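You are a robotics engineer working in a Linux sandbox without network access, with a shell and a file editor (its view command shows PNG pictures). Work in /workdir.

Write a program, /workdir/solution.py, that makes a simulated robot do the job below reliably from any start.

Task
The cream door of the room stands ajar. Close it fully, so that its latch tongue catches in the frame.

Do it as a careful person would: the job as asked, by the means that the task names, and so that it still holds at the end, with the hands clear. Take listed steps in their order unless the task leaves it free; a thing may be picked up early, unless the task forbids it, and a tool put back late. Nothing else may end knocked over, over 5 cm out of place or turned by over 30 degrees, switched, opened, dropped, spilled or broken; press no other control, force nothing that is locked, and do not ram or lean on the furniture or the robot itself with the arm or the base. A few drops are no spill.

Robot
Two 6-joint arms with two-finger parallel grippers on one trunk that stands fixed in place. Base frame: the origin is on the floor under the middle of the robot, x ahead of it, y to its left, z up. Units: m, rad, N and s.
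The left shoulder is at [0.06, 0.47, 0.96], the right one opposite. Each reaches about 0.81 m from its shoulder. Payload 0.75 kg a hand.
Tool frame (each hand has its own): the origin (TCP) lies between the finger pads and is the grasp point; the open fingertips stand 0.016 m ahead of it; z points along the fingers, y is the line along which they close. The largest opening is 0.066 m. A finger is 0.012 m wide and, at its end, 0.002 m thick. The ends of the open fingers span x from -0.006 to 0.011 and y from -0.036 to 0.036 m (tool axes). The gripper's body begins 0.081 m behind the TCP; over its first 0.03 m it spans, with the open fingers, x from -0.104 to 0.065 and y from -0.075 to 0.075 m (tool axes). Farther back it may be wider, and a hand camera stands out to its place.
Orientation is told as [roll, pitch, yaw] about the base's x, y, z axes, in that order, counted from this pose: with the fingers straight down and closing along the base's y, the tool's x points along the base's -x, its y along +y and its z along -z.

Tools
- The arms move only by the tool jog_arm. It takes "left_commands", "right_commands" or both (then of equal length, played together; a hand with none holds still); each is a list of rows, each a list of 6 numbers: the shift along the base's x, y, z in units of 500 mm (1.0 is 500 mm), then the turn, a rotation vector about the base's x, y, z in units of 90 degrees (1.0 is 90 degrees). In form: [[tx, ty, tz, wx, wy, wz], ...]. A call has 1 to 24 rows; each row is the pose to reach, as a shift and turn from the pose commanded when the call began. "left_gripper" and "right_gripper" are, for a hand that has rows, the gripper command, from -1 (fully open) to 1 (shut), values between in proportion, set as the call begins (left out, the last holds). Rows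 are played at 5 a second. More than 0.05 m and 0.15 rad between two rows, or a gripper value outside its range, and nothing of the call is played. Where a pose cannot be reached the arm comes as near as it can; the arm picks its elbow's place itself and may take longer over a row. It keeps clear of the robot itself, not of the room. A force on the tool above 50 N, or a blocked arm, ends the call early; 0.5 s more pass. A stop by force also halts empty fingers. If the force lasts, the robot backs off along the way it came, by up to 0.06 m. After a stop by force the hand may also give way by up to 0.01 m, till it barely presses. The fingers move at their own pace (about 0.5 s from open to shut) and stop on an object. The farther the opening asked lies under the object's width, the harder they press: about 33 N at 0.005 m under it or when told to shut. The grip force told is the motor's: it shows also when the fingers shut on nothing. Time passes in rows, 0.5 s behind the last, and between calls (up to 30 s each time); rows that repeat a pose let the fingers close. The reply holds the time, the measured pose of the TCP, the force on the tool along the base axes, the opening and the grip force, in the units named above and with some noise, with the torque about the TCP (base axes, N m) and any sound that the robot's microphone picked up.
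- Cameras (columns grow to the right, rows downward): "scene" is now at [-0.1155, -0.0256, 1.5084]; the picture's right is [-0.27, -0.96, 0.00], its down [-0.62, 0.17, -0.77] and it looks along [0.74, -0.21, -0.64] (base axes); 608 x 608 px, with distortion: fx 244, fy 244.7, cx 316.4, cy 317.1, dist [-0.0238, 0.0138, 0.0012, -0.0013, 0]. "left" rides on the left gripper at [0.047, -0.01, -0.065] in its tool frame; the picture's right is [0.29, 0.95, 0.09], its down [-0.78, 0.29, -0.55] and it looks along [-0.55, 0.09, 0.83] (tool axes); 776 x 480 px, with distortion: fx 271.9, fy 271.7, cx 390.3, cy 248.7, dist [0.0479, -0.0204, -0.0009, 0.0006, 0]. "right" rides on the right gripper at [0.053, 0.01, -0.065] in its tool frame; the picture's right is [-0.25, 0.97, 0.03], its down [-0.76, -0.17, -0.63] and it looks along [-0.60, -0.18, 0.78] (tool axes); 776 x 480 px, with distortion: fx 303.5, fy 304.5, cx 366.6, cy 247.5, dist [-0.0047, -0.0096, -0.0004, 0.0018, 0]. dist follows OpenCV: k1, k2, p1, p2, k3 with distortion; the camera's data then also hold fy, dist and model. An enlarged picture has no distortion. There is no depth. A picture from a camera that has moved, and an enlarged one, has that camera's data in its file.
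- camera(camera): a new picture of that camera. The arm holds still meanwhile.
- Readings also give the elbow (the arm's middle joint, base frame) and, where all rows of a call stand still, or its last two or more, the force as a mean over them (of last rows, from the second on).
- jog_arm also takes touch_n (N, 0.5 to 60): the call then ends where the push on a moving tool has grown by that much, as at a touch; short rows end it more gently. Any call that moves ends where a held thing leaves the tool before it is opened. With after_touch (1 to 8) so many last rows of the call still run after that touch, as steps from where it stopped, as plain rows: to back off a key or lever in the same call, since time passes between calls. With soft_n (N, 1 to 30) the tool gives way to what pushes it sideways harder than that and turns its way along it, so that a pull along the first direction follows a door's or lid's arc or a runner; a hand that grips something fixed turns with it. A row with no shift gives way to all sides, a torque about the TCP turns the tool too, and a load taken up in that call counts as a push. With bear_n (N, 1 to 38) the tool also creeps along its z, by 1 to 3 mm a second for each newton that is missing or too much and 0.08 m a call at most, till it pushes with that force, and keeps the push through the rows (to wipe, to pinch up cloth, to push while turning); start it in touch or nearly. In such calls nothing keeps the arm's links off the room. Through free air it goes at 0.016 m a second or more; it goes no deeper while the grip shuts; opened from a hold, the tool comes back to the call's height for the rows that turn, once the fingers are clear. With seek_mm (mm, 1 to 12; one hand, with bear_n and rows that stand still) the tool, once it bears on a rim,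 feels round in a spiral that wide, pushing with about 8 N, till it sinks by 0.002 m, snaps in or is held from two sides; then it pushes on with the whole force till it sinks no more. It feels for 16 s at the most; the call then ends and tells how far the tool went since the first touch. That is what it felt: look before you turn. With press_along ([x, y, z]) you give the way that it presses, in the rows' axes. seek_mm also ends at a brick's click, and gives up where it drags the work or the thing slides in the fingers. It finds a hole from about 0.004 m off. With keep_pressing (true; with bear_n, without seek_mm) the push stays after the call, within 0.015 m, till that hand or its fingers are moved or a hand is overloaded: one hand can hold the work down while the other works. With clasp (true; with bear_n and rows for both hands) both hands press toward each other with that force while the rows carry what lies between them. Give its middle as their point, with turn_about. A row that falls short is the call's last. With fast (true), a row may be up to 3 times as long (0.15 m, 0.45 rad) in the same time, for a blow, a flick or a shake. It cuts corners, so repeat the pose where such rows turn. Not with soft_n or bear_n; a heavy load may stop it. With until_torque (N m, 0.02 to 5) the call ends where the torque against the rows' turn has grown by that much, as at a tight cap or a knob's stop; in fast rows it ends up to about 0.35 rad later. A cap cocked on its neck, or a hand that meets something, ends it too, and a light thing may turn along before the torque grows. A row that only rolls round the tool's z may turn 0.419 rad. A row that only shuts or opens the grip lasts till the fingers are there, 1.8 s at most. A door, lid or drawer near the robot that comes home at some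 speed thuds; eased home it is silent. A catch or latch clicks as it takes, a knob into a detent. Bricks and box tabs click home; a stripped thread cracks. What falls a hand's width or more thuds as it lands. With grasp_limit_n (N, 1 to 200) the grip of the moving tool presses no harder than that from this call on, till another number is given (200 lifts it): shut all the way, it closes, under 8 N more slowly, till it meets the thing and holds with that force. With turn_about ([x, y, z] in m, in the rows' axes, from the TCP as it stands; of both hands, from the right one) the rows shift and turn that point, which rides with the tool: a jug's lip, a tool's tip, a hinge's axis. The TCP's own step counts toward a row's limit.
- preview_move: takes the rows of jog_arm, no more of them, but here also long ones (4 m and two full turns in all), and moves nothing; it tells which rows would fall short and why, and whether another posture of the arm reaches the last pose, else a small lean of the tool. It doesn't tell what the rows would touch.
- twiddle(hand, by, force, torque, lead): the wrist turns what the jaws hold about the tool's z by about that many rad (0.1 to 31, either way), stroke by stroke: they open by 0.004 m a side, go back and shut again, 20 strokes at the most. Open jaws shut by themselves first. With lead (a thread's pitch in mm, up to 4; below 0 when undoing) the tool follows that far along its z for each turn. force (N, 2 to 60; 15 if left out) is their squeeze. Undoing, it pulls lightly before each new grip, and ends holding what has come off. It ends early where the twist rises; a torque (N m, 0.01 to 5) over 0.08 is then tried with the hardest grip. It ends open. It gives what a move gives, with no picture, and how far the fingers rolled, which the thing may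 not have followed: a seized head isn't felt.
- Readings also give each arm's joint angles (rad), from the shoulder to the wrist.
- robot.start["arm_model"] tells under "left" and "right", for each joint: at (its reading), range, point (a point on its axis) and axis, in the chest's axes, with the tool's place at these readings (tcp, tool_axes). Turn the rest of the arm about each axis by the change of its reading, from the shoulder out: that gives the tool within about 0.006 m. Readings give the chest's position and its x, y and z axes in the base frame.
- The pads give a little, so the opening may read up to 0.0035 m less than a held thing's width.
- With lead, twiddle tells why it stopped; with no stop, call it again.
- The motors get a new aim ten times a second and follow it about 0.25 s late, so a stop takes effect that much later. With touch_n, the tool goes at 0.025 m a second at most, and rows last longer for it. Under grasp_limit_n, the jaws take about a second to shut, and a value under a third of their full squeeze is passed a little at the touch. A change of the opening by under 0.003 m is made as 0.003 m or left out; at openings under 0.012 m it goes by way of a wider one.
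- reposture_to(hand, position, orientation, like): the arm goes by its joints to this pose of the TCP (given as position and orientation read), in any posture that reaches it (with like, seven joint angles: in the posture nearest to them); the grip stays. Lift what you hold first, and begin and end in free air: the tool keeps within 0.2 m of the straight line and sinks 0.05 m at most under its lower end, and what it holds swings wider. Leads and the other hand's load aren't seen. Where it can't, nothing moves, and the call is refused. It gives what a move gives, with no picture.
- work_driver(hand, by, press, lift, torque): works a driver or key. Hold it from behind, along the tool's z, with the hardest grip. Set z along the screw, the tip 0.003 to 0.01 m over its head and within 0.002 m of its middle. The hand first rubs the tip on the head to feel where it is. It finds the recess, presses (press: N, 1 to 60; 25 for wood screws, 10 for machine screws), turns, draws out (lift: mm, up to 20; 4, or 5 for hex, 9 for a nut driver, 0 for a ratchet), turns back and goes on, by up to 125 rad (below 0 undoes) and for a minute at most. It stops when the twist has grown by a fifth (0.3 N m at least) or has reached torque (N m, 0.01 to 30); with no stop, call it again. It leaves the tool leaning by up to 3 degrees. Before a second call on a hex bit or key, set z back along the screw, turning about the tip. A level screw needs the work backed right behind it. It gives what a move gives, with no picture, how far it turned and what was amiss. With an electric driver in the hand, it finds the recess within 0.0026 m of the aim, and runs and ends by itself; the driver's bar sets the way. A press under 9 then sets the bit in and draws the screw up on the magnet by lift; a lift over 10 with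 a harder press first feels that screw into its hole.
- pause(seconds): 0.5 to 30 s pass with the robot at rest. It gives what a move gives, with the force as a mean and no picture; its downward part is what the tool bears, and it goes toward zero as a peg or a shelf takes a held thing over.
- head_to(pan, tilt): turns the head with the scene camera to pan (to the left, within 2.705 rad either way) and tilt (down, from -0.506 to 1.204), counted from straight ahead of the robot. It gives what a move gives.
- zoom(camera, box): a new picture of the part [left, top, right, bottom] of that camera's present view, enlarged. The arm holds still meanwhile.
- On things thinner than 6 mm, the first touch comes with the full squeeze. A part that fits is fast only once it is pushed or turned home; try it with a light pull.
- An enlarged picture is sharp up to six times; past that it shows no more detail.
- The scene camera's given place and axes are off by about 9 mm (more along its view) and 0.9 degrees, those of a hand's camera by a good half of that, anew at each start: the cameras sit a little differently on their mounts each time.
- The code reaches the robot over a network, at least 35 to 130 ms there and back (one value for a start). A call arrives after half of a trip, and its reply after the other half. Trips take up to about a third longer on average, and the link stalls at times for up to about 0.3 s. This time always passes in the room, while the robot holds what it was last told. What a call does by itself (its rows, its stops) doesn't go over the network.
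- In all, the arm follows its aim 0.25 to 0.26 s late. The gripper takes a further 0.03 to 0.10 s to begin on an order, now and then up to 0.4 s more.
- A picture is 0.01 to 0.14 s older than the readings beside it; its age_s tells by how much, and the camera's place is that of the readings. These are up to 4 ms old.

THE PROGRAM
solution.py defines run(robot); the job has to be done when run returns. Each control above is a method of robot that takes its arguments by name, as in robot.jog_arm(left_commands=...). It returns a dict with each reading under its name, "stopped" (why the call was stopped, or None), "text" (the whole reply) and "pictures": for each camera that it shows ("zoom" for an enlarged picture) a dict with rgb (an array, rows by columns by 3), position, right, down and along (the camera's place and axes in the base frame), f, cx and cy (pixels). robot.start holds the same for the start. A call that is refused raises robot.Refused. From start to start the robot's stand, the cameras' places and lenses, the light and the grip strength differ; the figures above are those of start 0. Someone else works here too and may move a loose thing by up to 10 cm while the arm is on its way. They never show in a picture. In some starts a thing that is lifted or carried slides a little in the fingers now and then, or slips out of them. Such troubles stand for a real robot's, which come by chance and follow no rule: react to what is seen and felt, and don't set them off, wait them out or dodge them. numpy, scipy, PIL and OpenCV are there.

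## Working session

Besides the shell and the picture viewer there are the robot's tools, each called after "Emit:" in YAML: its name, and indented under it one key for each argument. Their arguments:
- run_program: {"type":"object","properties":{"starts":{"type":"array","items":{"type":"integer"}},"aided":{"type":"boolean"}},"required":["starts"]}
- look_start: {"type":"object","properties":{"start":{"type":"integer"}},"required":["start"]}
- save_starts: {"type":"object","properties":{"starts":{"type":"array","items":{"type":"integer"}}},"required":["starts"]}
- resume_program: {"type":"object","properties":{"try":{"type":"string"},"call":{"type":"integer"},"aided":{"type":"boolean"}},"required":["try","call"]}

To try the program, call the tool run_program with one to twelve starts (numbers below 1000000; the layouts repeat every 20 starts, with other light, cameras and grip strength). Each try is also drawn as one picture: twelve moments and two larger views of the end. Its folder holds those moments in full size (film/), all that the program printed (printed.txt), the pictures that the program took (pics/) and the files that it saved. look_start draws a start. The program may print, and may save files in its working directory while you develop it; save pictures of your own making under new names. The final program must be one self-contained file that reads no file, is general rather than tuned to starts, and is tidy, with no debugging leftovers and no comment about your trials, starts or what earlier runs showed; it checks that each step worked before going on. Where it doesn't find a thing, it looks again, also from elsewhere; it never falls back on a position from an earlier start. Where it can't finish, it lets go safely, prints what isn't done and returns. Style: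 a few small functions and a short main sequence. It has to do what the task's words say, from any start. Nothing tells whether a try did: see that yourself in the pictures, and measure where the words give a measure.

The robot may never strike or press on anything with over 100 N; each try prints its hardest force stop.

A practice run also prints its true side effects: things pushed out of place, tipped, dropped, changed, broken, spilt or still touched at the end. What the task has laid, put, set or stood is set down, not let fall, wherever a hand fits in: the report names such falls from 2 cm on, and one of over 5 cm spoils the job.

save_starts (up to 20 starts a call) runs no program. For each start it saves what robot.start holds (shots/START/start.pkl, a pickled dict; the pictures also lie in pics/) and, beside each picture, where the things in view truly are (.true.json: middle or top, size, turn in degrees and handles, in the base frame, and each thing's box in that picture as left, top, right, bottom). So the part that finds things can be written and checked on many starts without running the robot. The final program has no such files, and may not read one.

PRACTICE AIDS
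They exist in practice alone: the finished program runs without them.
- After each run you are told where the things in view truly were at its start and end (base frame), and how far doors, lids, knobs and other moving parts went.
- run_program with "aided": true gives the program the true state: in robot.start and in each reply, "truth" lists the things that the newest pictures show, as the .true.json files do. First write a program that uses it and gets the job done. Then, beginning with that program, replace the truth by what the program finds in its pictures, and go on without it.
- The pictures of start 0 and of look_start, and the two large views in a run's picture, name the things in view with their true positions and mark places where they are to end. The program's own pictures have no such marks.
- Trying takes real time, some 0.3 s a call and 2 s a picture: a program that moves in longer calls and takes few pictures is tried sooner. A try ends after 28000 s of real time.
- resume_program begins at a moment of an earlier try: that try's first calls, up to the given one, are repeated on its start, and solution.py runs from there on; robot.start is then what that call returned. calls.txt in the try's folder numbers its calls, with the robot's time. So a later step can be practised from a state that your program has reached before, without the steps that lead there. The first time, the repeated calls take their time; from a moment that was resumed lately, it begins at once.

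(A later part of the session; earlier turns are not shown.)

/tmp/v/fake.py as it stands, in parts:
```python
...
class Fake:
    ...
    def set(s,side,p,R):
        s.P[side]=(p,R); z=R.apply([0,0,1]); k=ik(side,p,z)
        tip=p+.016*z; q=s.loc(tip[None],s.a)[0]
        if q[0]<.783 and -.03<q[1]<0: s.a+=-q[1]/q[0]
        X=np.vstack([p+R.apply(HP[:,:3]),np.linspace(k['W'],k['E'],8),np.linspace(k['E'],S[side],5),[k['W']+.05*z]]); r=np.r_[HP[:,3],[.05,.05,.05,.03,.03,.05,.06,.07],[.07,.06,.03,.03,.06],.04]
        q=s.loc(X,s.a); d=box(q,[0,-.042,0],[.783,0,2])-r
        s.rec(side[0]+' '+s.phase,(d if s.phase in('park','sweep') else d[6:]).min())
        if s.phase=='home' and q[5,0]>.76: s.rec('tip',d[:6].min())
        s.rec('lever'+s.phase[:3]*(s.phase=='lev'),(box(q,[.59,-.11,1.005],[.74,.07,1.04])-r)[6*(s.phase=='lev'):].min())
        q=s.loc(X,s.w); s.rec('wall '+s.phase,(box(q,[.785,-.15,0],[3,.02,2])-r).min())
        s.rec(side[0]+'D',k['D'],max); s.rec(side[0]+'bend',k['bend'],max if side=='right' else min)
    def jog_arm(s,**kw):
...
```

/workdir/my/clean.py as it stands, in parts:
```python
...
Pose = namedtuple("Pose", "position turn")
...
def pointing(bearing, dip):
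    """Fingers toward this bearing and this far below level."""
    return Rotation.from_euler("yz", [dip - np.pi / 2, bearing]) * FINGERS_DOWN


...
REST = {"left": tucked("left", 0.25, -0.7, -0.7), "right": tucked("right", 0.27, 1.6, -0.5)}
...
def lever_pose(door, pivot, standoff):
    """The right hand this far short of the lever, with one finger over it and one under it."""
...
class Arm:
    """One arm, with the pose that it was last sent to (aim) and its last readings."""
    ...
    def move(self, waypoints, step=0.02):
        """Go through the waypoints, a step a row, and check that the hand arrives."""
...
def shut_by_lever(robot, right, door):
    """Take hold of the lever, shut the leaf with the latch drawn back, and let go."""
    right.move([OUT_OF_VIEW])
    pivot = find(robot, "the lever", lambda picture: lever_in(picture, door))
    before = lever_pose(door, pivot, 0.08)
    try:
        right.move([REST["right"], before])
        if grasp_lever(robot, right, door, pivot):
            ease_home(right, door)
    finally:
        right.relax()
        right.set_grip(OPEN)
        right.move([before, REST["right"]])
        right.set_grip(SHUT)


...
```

Emit:
run_program:
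  starts: [301,30,32,50,13,4,218,227,243,250,246,256]
  aided: true

```text
start 301: the program ran to its end; ended at 124 s after 92 calls; force stops 0; side effects: none; picture: runs/029_start301/film.png
truly, at the start (base frame, m): door middle [0.693, 0.0, 1.004], turned to 25.0 degrees (shut 0.0, open 100.0); door lever middle [0.417, -0.084, 1.025], turned to -0.0 degrees (shut 0.0, open 40.0)
truly, at the end (base frame, m): door middle [0.786, -0.143, 1.004], turned to 0.0 degrees (shut 0.0, open 100.0)
truly, parts that move: door turns from 0 (shut) to 100 (open) degrees: 25 at the start, -0 to 25 on the way, 0 at the end; door lever turns from 0 (shut) to 40 (open) degrees: -0 at the start, -0 to 40 on the way, -0 at the end
pivot [0.722, 0.016, 0.019] door 1.5
bar [0.722, 0.016, 0.015] door 1.5
around aim [0.66, 0.07, 0.015] at [0.658, 0.069, 0.002] F [21, 5, -4] 0.066 door 1.5 lever -0.0 False 
held aim [0.66, 0.07, 0.015] at [0.658, 0.068, 0.012] F [12, 1, 0] 0.0154 door 1.5 lever -0.0 False 
in aim [0.671, 0.059, -0.069] at [0.665, 0.065, -0.026] F [9, 9, 26] 0.0165 door -0.0 lever 40.0 True 
The door is shut: its latch clicked and no gap shows.

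start 30: the program ran to its end; ended at 132 s after 89 calls; force stops 0; side effects: none; picture: runs/029_start30/film.png
truly, at the start (base frame, m): door middle [0.782, 0.118, 1.003], turned to 25.0 degrees (shut 0.0, open 100.0); door lever middle [0.512, 0.017, 1.025], turned to -0.0 degrees (shut 0.0, open 40.0)
truly, at the end (base frame, m): door middle [0.883, -0.018, 1.003], turned to -0.0 degrees (shut 0.0, open 100.0)
truly, parts that move: door turns from 0 (shut) to 100 (open) degrees: 25 at the start, -0 to 25 on the way, -0 at the end; door lever turns from 0 (shut) to 40 (open) degrees: -0 at the start, -0 to 31.6 on the way, -0 at the end
pivot [0.736, 0.007, 0.029] door 1.5
bar [0.736, 0.007, -0.002] door 1.5
around aim [0.678, 0.059, -0.002] at [0.68, 0.059, -0.007] F [-29, 0, 1] 0.066 door 1.5 lever -0.0 False 
held aim [0.678, 0.059, -0.002] at [0.679, 0.058, 0.004] F [-23, 0, 6] 0.0139 door 1.5 lever -0.0 False 
in aim [0.688, 0.044, -0.064] at [0.684, 0.057, -0.019] F [17, 12, 25] 0.0152 door -0.0 lever 31.6 True 
The door is shut: its latch clicked and no gap shows.

start 32: the program ran to its end; ended at 119 s after 76 calls; force stops 0; side effects: none; picture: runs/029_start32/film.png
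truly, at the start (base frame, m): door middle [0.59, -0.152, 0.996], turned to 25.0 degrees (shut 0.0, open 100.0); door lever middle [0.31, -0.222, 1.018], turned to -0.0 degrees (shut 0.0, open 40.0)
truly, at the end (base frame, m): door middle [0.675, -0.299, 0.996], turned to -0.0 degrees (shut 0.0, open 100.0)
truly, parts that move: door turns from 0 (shut) to 100 (open) degrees: 25 at the start, -0 to 25 on the way, -0 at the end; door lever turns from 0 (shut) to 40 (open) degrees: -0 at the start, -0 to 15.7 on the way, -0 at the end
pivot [0.714, 0.001, -0.006] door 1.5
bar [0.714, 0.001, -0.009] door 1.5
around aim [0.654, 0.056, -0.009] at [0.653, 0.057, -0.015] F [9, 4, -3] 0.0659 door 1.5 lever -0.0 False 
held aim [0.654, 0.058, -0.009] at [0.652, 0.057, -0.008] F [3, 2, 7] 0.0181 door 1.4 lever 3.2 False 
in aim [0.667, 0.033, -0.039] at [0.653, 0.048, -0.026] F [3, 30, 18] 0.0144 door -0.0 lever 15.7 True 
The door is shut: its latch clicked and no gap shows.

start 50: the program ran to its end; ended at 141 s after 101 calls; force stops 0; side effects: none; picture: runs/029_start50/film.png
truly, at the start (base frame, m): door middle [0.782, 0.118, 1.003], turned to 25.0 degrees (shut 0.0, open 100.0); door lever middle [0.512, 0.017, 1.025], turned to -0.0 degrees (shut 0.0, open 40.0)
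truly, at the end (base frame, m): door middle [0.883, -0.018, 1.003], turned to -0.0 degrees (shut 0.0, open 100.0)
truly, parts that move: door turns from 0 (shut) to 100 (open) degrees: 25 at the start, -0 to 25 on the way, -0 at the end; door lever turns from 0 (shut) to 40 (open) degrees: -0 at the start, -0 to 40 on the way, -0 at the end
pivot [0.697, 0.005, -0.007] door 1.5
bar [0.697, 0.005, -0.003] door 1.5
around aim [0.644, 0.06, -0.003] at [0.644, 0.06, -0.003] F [-31, 0, 1] 0.066 door 1.5 lever -0.0 False 
held aim [0.644, 0.06, -0.003] at [0.644, 0.06, -0.002] F [-17, 0, 3] 0.0177 door 1.5 lever 2.9 False 
in aim [0.667, 0.042, -0.092] at [0.66, 0.059, -0.048] F [5, 12, 20] 0.016 door -0.0 lever 40.0 True 
The door is shut: its latch clicked and no gap shows.

start 13: the program ran to its end; ended at 131 s after 96 calls; force stops 0; side effects: none; picture: runs/029_start13/film.png
truly, at the start (base frame, m): door middle [0.668, 0.085, 1.006], turned to 25.0 degrees (shut 0.0, open 100.0); door lever middle [0.403, -0.029, 1.028], turned to -0.0 degrees (shut 0.0, open 40.0)
truly, at the end (base frame, m): door middle [0.775, -0.047, 1.006], turned to -0.0 degrees (shut 0.0, open 100.0)
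truly, parts that move: door turns from 0 (shut) to 100 (open) degrees: 25 at the start, -0 to 25 on the way, -0 at the end; door lever turns from 0 (shut) to 40 (open) degrees: -0 at the start, -0 to 40 on the way, -0 at the end
pivot [0.708, 0.018, 0.022] door 1.5
bar [0.708, 0.018, 0.025] door 1.5
around aim [0.647, 0.073, 0.025] at [0.645, 0.072, 0.021] F [26, 4, -4] 0.0661 door 1.5 lever -0.0 False 
held aim [0.647, 0.073, 0.025] at [0.645, 0.072, 0.021] F [5, 1, 0] 0.0157 door 1.5 lever 0.1 False 
in aim [0.655, 0.062, -0.069] at [0.654, 0.071, -0.022] F [11, 11, 20] 0.0171 door -0.0 lever 40.0 True 
Trying again: the right hand did not arrive (it fell short).
The door is shut: its latch clicked and no gap shows.

start 4: the program ran to its end; ended at 122 s after 89 calls; force stops 0; side effects: none; picture: runs/029_start4/film.png
truly, at the start (base frame, m): door middle [0.687, -0.011, 1.005], turned to 25.0 degrees (shut 0.0, open 100.0); door lever middle [0.409, -0.091, 1.027], turned to -0.0 degrees (shut 0.0, open 40.0)
truly, at the end (base frame, m): door middle [0.777, -0.154, 1.005], turned to 0.0 degrees (shut 0.0, open 100.0)
truly, parts that move: door turns from 0 (shut) to 100 (open) degrees: 25 at the start, -0 to 25 on the way, 0 at the end; door lever turns from 0 (shut) to 40 (open) degrees: -0 at the start, -0 to 40 on the way, -0 at the end
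pivot [0.731, 0.015, 0.017] door 2.2
bar [0.731, 0.015, 0.014] door 2.2
around aim [0.668, 0.067, 0.014] at [0.666, 0.066, 0.005] F [20, 6, -4] 0.066 door 2.2 lever -0.0 False 
held aim [0.668, 0.067, 0.014] at [0.666, 0.066, 0.008] F [16, 4, 0] 0.0105 door 2.2 lever 4.2 False 
in aim [0.675, 0.057, -0.06] at [0.672, 0.064, -0.019] F [11, 12, 28] 0.0102 door -0.0 lever 40.0 True 
The door is shut: its latch clicked and no gap shows.

start 218: the program ran to its end; ended at 141 s after 98 calls; force stops 0; side effects: none; picture: runs/029_start218/film.png
truly, at the start (base frame, m): door middle [0.725, 0.103, 0.998], turned to 25.0 degrees (shut 0.0, open 100.0); door lever middle [0.465, -0.024, 1.02], turned to -0.0 degrees (shut 0.0, open 40.0)
truly, at the end (base frame, m): door middle [0.838, -0.024, 0.998], turned to -0.0 degrees (shut 0.0, open 100.0)
truly, parts that move: door turns from 0 (shut) to 100 (open) degrees: 25 at the start, -0 to 25 on the way, -0 at the end; door lever turns from 0 (shut) to 40 (open) degrees: -0 at the start, -0 to 36.5 on the way, -0 at the end
pivot [0.712, -0.017, -0.014] door 2.3
bar [0.712, -0.017, 0.001] door 2.3
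around aim [0.653, 0.039, 0.001] at [0.652, 0.04, -0.002] F [-9, 1, -4] 0.066 door 2.3 lever -0.0 False 
held aim [0.653, 0.039, 0.001] at [0.651, 0.039, -0.004] F [3, 0, 0] 0.0137 door 2.3 lever -0.0 False 
in aim [0.666, 0.033, -0.094] at [0.665, 0.039, -0.05] F [-3, 10, 16] 0.0146 door -0.0 lever 36.4 True 
The door is shut: its latch clicked and no gap shows.

start 227: the program ran to its end; ended at 131 s after 98 calls; force stops 0; side effects: none; picture: runs/029_start227/film.png
truly, at the start (base frame, m): door middle [0.716, 0.137, 1.005], turned to 25.0 degrees (shut 0.0, open 100.0); door lever middle [0.451, 0.021, 1.026], turned to -0.0 degrees (shut 0.0, open 40.0)
truly, at the end (base frame, m): door middle [0.824, 0.007, 1.005], turned to -0.0 degrees (shut 0.0, open 100.0)
truly, parts that move: door turns from 0 (shut) to 100 (open) degrees: 25 at the start, -0 to 25 on the way, -0 at the end; door lever turns from 0 (shut) to 40 (open) degrees: -0 at the start, -0 to 40 on the way, -0 at the end
pivot [0.722, -0.016, 0.011] door 3.5
bar [0.722, -0.016, 0.016] door 3.5
around aim [0.664, 0.038, 0.016] at [0.663, 0.038, 0.016] F [-27, -2, 0] 0.066 door 3.5 lever -0.0 False 
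held aim [0.664, 0.038, 0.016] at [0.662, 0.038, 0.006] F [-35, -4, 0] 0.0088 door 3.5 lever 2.8 False 
in aim [0.676, 0.027, -0.075] at [0.67, 0.035, -0.031] F [7, 7, 20] 0.011 door -0.0 lever 40.0 True 
The door is shut: its latch clicked and no gap shows.

start 243: the program ran to its end; ended at 130 s after 95 calls; force stops 0; side effects: none; picture: runs/029_start243/film.png
truly, at the start (base frame, m): door middle [0.756, 0.119, 1.004], turned to 25.0 degrees (shut 0.0, open 100.0); door lever middle [0.491, 0.005, 1.025], turned to -0.0 degrees (shut 0.0, open 40.0)
truly, at the end (base frame, m): door middle [0.864, -0.013, 1.004], turned to -0.0 degrees (shut 0.0, open 100.0)
truly, parts that move: door turns from 0 (shut) to 100 (open) degrees: 25 at the start, 0 to 25 on the way, -0 at the end; door lever turns from 0 (shut) to 40 (open) degrees: -0 at the start, -0 to 40 on the way, -0 at the end
pivot [0.726, -0.013, 0.008] door 2.2
bar [0.726, -0.013, 0.004] door 2.2
around aim [0.667, 0.039, 0.004] at [0.665, 0.041, -0.006] F [20, 1, 0] 0.0659 door 2.2 lever -0.0 False 
held aim [0.667, 0.038, 0.004] at [0.665, 0.039, -0.0] F [3, 1, 2] 0.0121 door 2.3 lever 2.3 False 
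in aim [0.68, 0.032, -0.081] at [0.676, 0.039, -0.036] F [20, 5, 22] 0.0129 door -0.0 lever 40.0 True 
The door is shut: its latch clicked and no gap shows.

start 250: the program ran to its end; ended at 131 s after 91 calls; force stops 0; side effects: none; picture: runs/029_start250/film.png
truly, at the start (base frame, m): door middle [0.782, 0.118, 1.003], turned to 25.0 degrees (shut 0.0, open 100.0); door lever middle [0.512, 0.017, 1.025], turned to -0.0 degrees (shut 0.0, open 40.0)
truly, at the end (base frame, m): door middle [0.883, -0.018, 1.003], turned to 0.0 degrees (shut 0.0, open 100.0)
truly, parts that move: door turns from 0 (shut) to 100 (open) degrees: 25 at the start, -0 to 25 on the way, 0 at the end; door lever turns from 0 (shut) to 40 (open) degrees: -0 at the start, -0 to 40 on the way, -0 at the end
pivot [0.721, 0.006, 0.001] door 1.5
bar [0.721, 0.006, 0.007] door 1.5
around aim [0.665, 0.059, 0.007] at [0.664, 0.059, -0.017] F [31, 2, -4] 0.0659 door 1.5 lever -0.0 False 
held aim [0.665, 0.059, 0.007] at [0.664, 0.058, -0.007] F [24, 0, 0] 0.0156 door 1.5 lever 10.4 False 
in aim [0.682, 0.043, -0.079] at [0.675, 0.057, -0.032] F [16, 10, 22] 0.0143 door -0.0 lever 40.0 True 
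The door is shut: its latch clicked and no gap shows.

start 246: the program ran to its end; ended at 126 s after 87 calls; force stops 0; side effects: none; picture: runs/029_start246/film.png
truly, at the start (base frame, m): door middle [0.706, 0.107, 1.0], turned to 25.0 degrees (shut 0.0, open 100.0); door lever middle [0.438, -0.002, 1.022], turned to -0.0 degrees (shut 0.0, open 40.0)
truly, at the end (base frame, m): door middle [0.81, -0.027, 1.0], turned to 0.0 degrees (shut 0.0, open 100.0)
truly, parts that move: door turns from 0 (shut) to 100 (open) degrees: 25 at the start, 0 to 25 on the way, 0 at the end; door lever turns from 0 (shut) to 40 (open) degrees: -0 at the start, -0 to 40 on the way, -0 at the end
pivot [0.728, 0.008, 0.022] door 1.5
bar [0.728, 0.008, 0.003] door 1.5
around aim [0.666, 0.06, 0.003] at [0.667, 0.06, 0.002] F [-27, -2, 1] 0.0661 door 1.5 lever -0.0 False 
held aim [0.666, 0.06, 0.003] at [0.666, 0.06, 0.003] F [-20, -1, 1] 0.0132 door 1.5 lever 4.0 False 
in aim [0.678, 0.05, -0.073] at [0.673, 0.057, -0.031] F [18, 5, 23] 0.0146 door -0.0 lever 40.0 True 
The door is shut: its latch clicked and no gap shows.

start 256: the program ran to its end; ended at 123 s after 92 calls; force stops 0; side effects: none; picture: runs/029_start256/film.png
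truly, at the start (base frame, m): door middle [0.702, 0.111, 0.991], turned to 25.0 degrees (shut 0.0, open 100.0); door lever middle [0.442, -0.013, 1.012], turned to -0.0 degrees (shut 0.0, open 40.0)
truly, at the end (base frame, m): door middle [0.815, -0.016, 0.991], turned to 0.0 degrees (shut 0.0, open 100.0)
truly, parts that move: door turns from 0 (shut) to 100 (open) degrees: 25 at the start, 0 to 25 on the way, 0 at the end; door lever turns from 0 (shut) to 40 (open) degrees: -0 at the start, -0 to 40 on the way, -0 at the end
pivot [0.733, -0.019, 0.013] door 3.2
bar [0.733, -0.019, 0.019] door 3.2
around aim [0.673, 0.036, 0.019] at [0.67, 0.037, 0.006] F [30, 2, -4] 0.066 door 3.2 lever -0.0 False 
held aim [0.673, 0.036, 0.019] at [0.671, 0.036, 0.001] F [24, 2, -3] 0.0083 door 3.2 lever 7.0 False 
in aim [0.682, 0.027, -0.066] at [0.677, 0.034, -0.024] F [4, 4, 16] 0.0095 door -0.0 lever 40.0 True 
The door is shut: its latch clicked and no gap shows.
```

```bash
cd /workdir && tail -16 runs/029_start13/calls.txt | paste -sd'|'; cat my/clean.py my/dbg_lever2.txt > solution.py; cat >> solution.py <<'EOF'
_play, _read = Arm.play, Arm.read
def read(self, r): self.r = r; _read(self, r)
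def play(self, poses, **o):
    _play(self, poses, **o)
    if (self.clicked and len(poses) > 1) or 'reach' in self.r['text']:
        print(self.r['t'], len(poses), poses[-1].position.round(3), self.pose.position.round(3), self.force, self.r[self.side + '_joint angles'], [l for l in self.r['text'].split('\n') if 'reach' in l or 'row' in l])
Arm.play, Arm.read = play, read
EOF
```

```text
81 106.1 s jog_arm|82 106.9 s jog_arm|83 107.6 s jog_arm|84 108.5 s jog_arm|85 109.2 s jog_arm|86 110.0 s jog_arm|87 110.7 s jog_arm|88 111.5 s jog_arm|89 113.5 s jog_arm|90 117.0 s jog_arm|91 120.9 s jog_arm|92 123.4 s jog_arm|93 125.2 s jog_arm|94 129.7 s jog_arm|95 130.8 s head_to|96 130.8 s camera
```

Emit:
run_program:
  starts: [13]
  aided: true

```text
start 13: the program ran to its end; ended at 131 s after 96 calls; force stops 0; side effects: none; picture: runs/030_start13/film.png
truly, at the start (base frame, m): door middle [0.668, 0.085, 1.006], turned to 25.0 degrees (shut 0.0, open 100.0); door lever middle [0.403, -0.029, 1.028], turned to -0.0 degrees (shut 0.0, open 40.0)
truly, at the end (base frame, m): door middle [0.775, -0.047, 1.006], turned to -0.0 degrees (shut 0.0, open 100.0)
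truly, parts that move: door turns from 0 (shut) to 100 (open) degrees: 25 at the start, 0 to 25 on the way, -0 at the end; door lever turns from 0 (shut) to 40 (open) degrees: -0 at the start, -0 to 40 on the way, -0 at the end
pivot [0.708, 0.018, 0.02] door 1.5
bar [0.708, 0.018, 0.026] door 1.5
around aim [0.647, 0.072, 0.026] at [0.645, 0.072, 0.023] F [23, 5, -3] 0.0661 door 1.5 lever -0.0 False 
held aim [0.647, 0.072, 0.026] at [0.645, 0.072, 0.021] F [-5, -1, -2] 0.0154 door 1.5 lever -0.0 False 
in aim [0.654, 0.062, -0.069] at [0.655, 0.071, -0.022] F [10, 11, 18] 0.0164 door -0.0 lever 40.0 True 
113.8 5 [ 0.542 -0.174  1.046] [ 0.543 -0.174  1.049] [-5.9 -5.8 -3.8] [0.908, 0.803, 0.0, 1.011, -1.527, 1.653, 0.202] []
117.4 24 [ 0.109 -0.188  1.119] [ 0.291 -0.147  1.088] [10.3 20.6  3.1] [1.246, 0.487, 0.0, 1.056, -0.792, 2.192, 0.815] ['right hand out of reach, approached as far as the arm can: row 15 (row 15: joint 5 at its end (1 is at the shoulder); short by 0.011 m and 0.052 rad)']
Trying again: the right hand did not arrive (it fell short).
121.1 16 [ 0.406 -0.072  1.17 ] [ 0.403 -0.075  1.177] [ -7.6 -22.7  -5.8] [1.237, 0.654, 0.0, 0.862, -1.58, 1.794, 1.524] []
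123.7 10 [ 0.406 -0.072  1.17 ] [ 0.433 -0.11   1.163] [ 9.2 24.3  3.4] [1.157, 0.572, 0.0, 1.063, -1.573, 1.737, 1.607] []
125.4 6 [ 0.378 -0.052  1.163] [ 0.375 -0.061  1.177] [ -5.7 -24.3  -5.9] [1.293, 0.703, 0.0, 0.782, -1.602, 1.864, 1.484] []
130.0 20 [ 0.052 -0.2    1.13 ] [ 0.049 -0.206  1.146] [ 0.9 12.   9.9] [1.632, -0.269, 0.0, 1.567, -0.028, 1.852, 2.15] []
The door is shut: its latch clicked and no gap shows.
```

View /workdir/runs/029_start13/film.png

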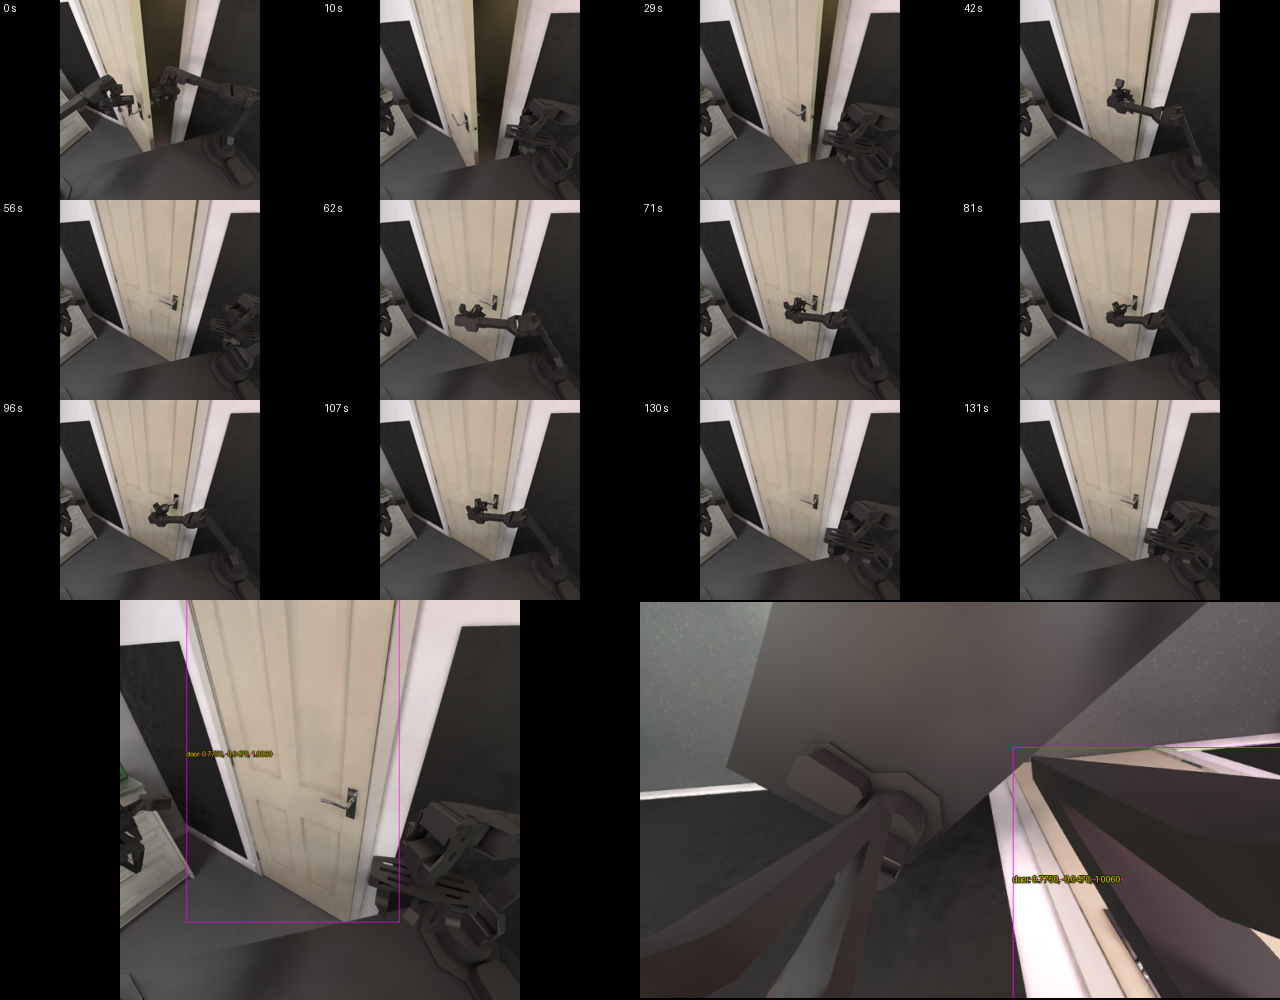

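```bash
cd /workdir && sed -i "s/s.rec(side\[0\]+'bend',/s.rec(side[0]+'bend '+s.phase,/" my/fake.py && python3 - <<'EOF'
s=open('my/clean.py').read()
def rep(a,b):
    global s
    assert s.count(a)==1,a
    s=s.replace(a,b)
rep('''    before = lever_pose(door, pivot, 0.08)
''','''    before = lever_pose(door, pivot, 0.08)
    midway = Pose((REST["right"].position + before.position) / 2, pointing(-0.3, 0.6))
''')
rep('[REST["right"], before]','[REST["right"], midway, before]')
rep('right.move([before, REST["right"]])','right.move([before, midway, REST["right"]])')
open('my/clean.py','w').write(s)
EOF
for o in "-0.3, 0.6" "-0.1, 0.6" "-0.3, 0.8" "0.0, 0.8"; do cp my/{fake,kin,geo}.py /tmp/v/; sed "s|/ 2, pointing(-0.3, 0.6)|/ 2, pointing($o)|" my/clean.py > /tmp/v/clean.py; echo $o $(python3 /tmp/v/fake.py | tail -1 | tr '|' '\n' | grep -E "lev |rbend"); done
```

```text
-0.3, 0.6
-0.1, 0.6
-0.3, 0.8
0.0, 0.8Traceback (most recent call last):
  File "/tmp/v/fake.py", line 71, in <module>
    with contextlib.redirect_stdout(o): sol.run(r)
                                        ~~~~~~~^^^
  File "/tmp/v/clean.py", line 473, in run
    close_door(robot)
    ~~~~~~~~~~^^^^^^^
  File "/tmp/v/clean.py", line 468, in close_door
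    retried(latch, robot, right, door)
    ~~~~~~~^^^^^^^^^^^^^^^^^^^^^^^^^^^
  File "/tmp/v/clean.py", line 323, in retried
    return step(*arguments)
  File "/tmp/v/clean.py", line 456, in latch
    shut_by_lever(robot, right, Door(felt.hinge, felt.angle - SPRING_BACK))
    ~~~~~~~~~~~~~^^^^^^^^^^^^^^^^^^^^^^^^^^^^^^^^^^^^^^^^^^^^^^^^^^^^^^^^^^
  File "/tmp/v/fake.py", line 62, in sl
    def sl(r,arm,d): r.phase='lev'; _sl(r,arm,d)
                                    ~~~^^^^^^^^^
  File "/tmp/v/clean.py", line 443, in shut_by_lever
    if grasp_lever(robot, right, door, pivot):
       ~~~~~~~~~~~^^^^^^^^^^^^^^^^^^^^^^^^^^^
  File "/tmp/v/clean.py", line 427, in grasp_lever
    pivot = level_with_bar(robot.camera(camera="right")["pictures"]["right"], door, pivot)
                           ^^^^^^^^^^^^
AttributeError: 'Fake' object has no attribute 'camera'
Traceback (most recent call last):
  File "/tmp/v/fake.py", line 71, in <module>
    with contextlib.redirect_stdout(o): sol.run(r)
                                        ~~~~~~~^^^
  File "/tmp/v/clean.py", line 473, in run
    close_door(robot)
    ~~~~~~~~~~^^^^^^^
  File "/tmp/v/clean.py", line 468, in close_door
    retried(latch, robot, right, door)
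    ~~~~~~~^^^^^^^^^^^^^^^^^^^^^^^^^^^
  File "/tmp/v/clean.py", line 323, in retried
    return step(*arguments)
  File "/tmp/v/clean.py", line 456, in latch
    shut_by_lever(robot, right, Door(felt.hinge, felt.angle - SPRING_BACK))
    ~~~~~~~~~~~~~^^^^^^^^^^^^^^^^^^^^^^^^^^^^^^^^^^^^^^^^^^^^^^^^^^^^^^^^^^
  File "/tmp/v/fake.py", line 62, in sl
    def sl(r,arm,d): r.phase='lev'; _sl(r,arm,d)
                                    ~~~^^^^^^^^^
  File "/tmp/v/clean.py", line 443, in shut_by_lever
    if grasp_lever(robot, right, door, pivot):
       ~~~~~~~~~~~^^^^^^^^^^^^^^^^^^^^^^^^^^^
  File "/tmp/v/clean.py", line 427, in grasp_lever
    pivot = level_with_bar(robot.camera(camera="right")["pictures"]["right"], door, pivot)
                           ^^^^^^^^^^^^
AttributeError: 'Fake' object has no attribute 'camera'
Traceback (most recent call last):
  File "/tmp/v/fake.py", line 71, in <module>
    with contextlib.redirect_stdout(o): sol.run(r)
                                        ~~~~~~~^^^
  File "/tmp/v/clean.py", line 473, in run
    close_door(robot)
    ~~~~~~~~~~^^^^^^^
  File "/tmp/v/clean.py", line 468, in close_door
    retried(latch, robot, right, door)
    ~~~~~~~^^^^^^^^^^^^^^^^^^^^^^^^^^^
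  File "/tmp/v/clean.py", line 323, in retried
    return step(*arguments)
  File "/tmp/v/clean.py", line 456, in latch
    shut_by_lever(robot, right, Door(felt.hinge, felt.angle - SPRING_BACK))
    ~~~~~~~~~~~~~^^^^^^^^^^^^^^^^^^^^^^^^^^^^^^^^^^^^^^^^^^^^^^^^^^^^^^^^^^
  File "/tmp/v/fake.py", line 62, in sl
    def sl(r,arm,d): r.phase='lev'; _sl(r,arm,d)
                                    ~~~^^^^^^^^^
  File "/tmp/v/clean.py", line 443, in shut_by_lever
    if grasp_lever(robot, right, door, pivot):
       ~~~~~~~~~~~^^^^^^^^^^^^^^^^^^^^^^^^^^^
  File "/tmp/v/clean.py", line 427, in grasp_lever
    pivot = level_with_bar(robot.camera(camera="right")["pictures"]["right"], door, pivot)
                           ^^^^^^^^^^^^
AttributeError: 'Fake' object has no attribute 'camera'
Traceback (most recent call last):
  File "/tmp/v/fake.py", line 71, in <module>
    with contextlib.redirect_stdout(o): sol.run(r)
                                        ~~~~~~~^^^
  File "/tmp/v/clean.py", line 473, in run
    close_door(robot)
    ~~~~~~~~~~^^^^^^^
  File "/tmp/v/clean.py", line 468, in close_door
    retried(latch, robot, right, door)
    ~~~~~~~^^^^^^^^^^^^^^^^^^^^^^^^^^^
  File "/tmp/v/clean.py", line 323, in retried
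    return step(*arguments)
  File "/tmp/v/clean.py", line 456, in latch
    shut_by_lever(robot, right, Door(felt.hinge, felt.angle - SPRING_BACK))
    ~~~~~~~~~~~~~^^^^^^^^^^^^^^^^^^^^^^^^^^^^^^^^^^^^^^^^^^^^^^^^^^^^^^^^^^
  File "/tmp/v/fake.py", line 62, in sl
    def sl(r,arm,d): r.phase='lev'; _sl(r,arm,d)
                                    ~~~^^^^^^^^^
  File "/tmp/v/clean.py", line 443, in shut_by_lever
    if grasp_lever(robot, right, door, pivot):
       ~~~~~~~~~~~^^^^^^^^^^^^^^^^^^^^^^^^^^^
  File "/tmp/v/clean.py", line 427, in grasp_lever
    pivot = level_with_bar(robot.camera(camera="right")["pictures"]["right"], door, pivot)
                           ^^^^^^^^^^^^
AttributeError: 'Fake' object has no attribute 'camera'
```

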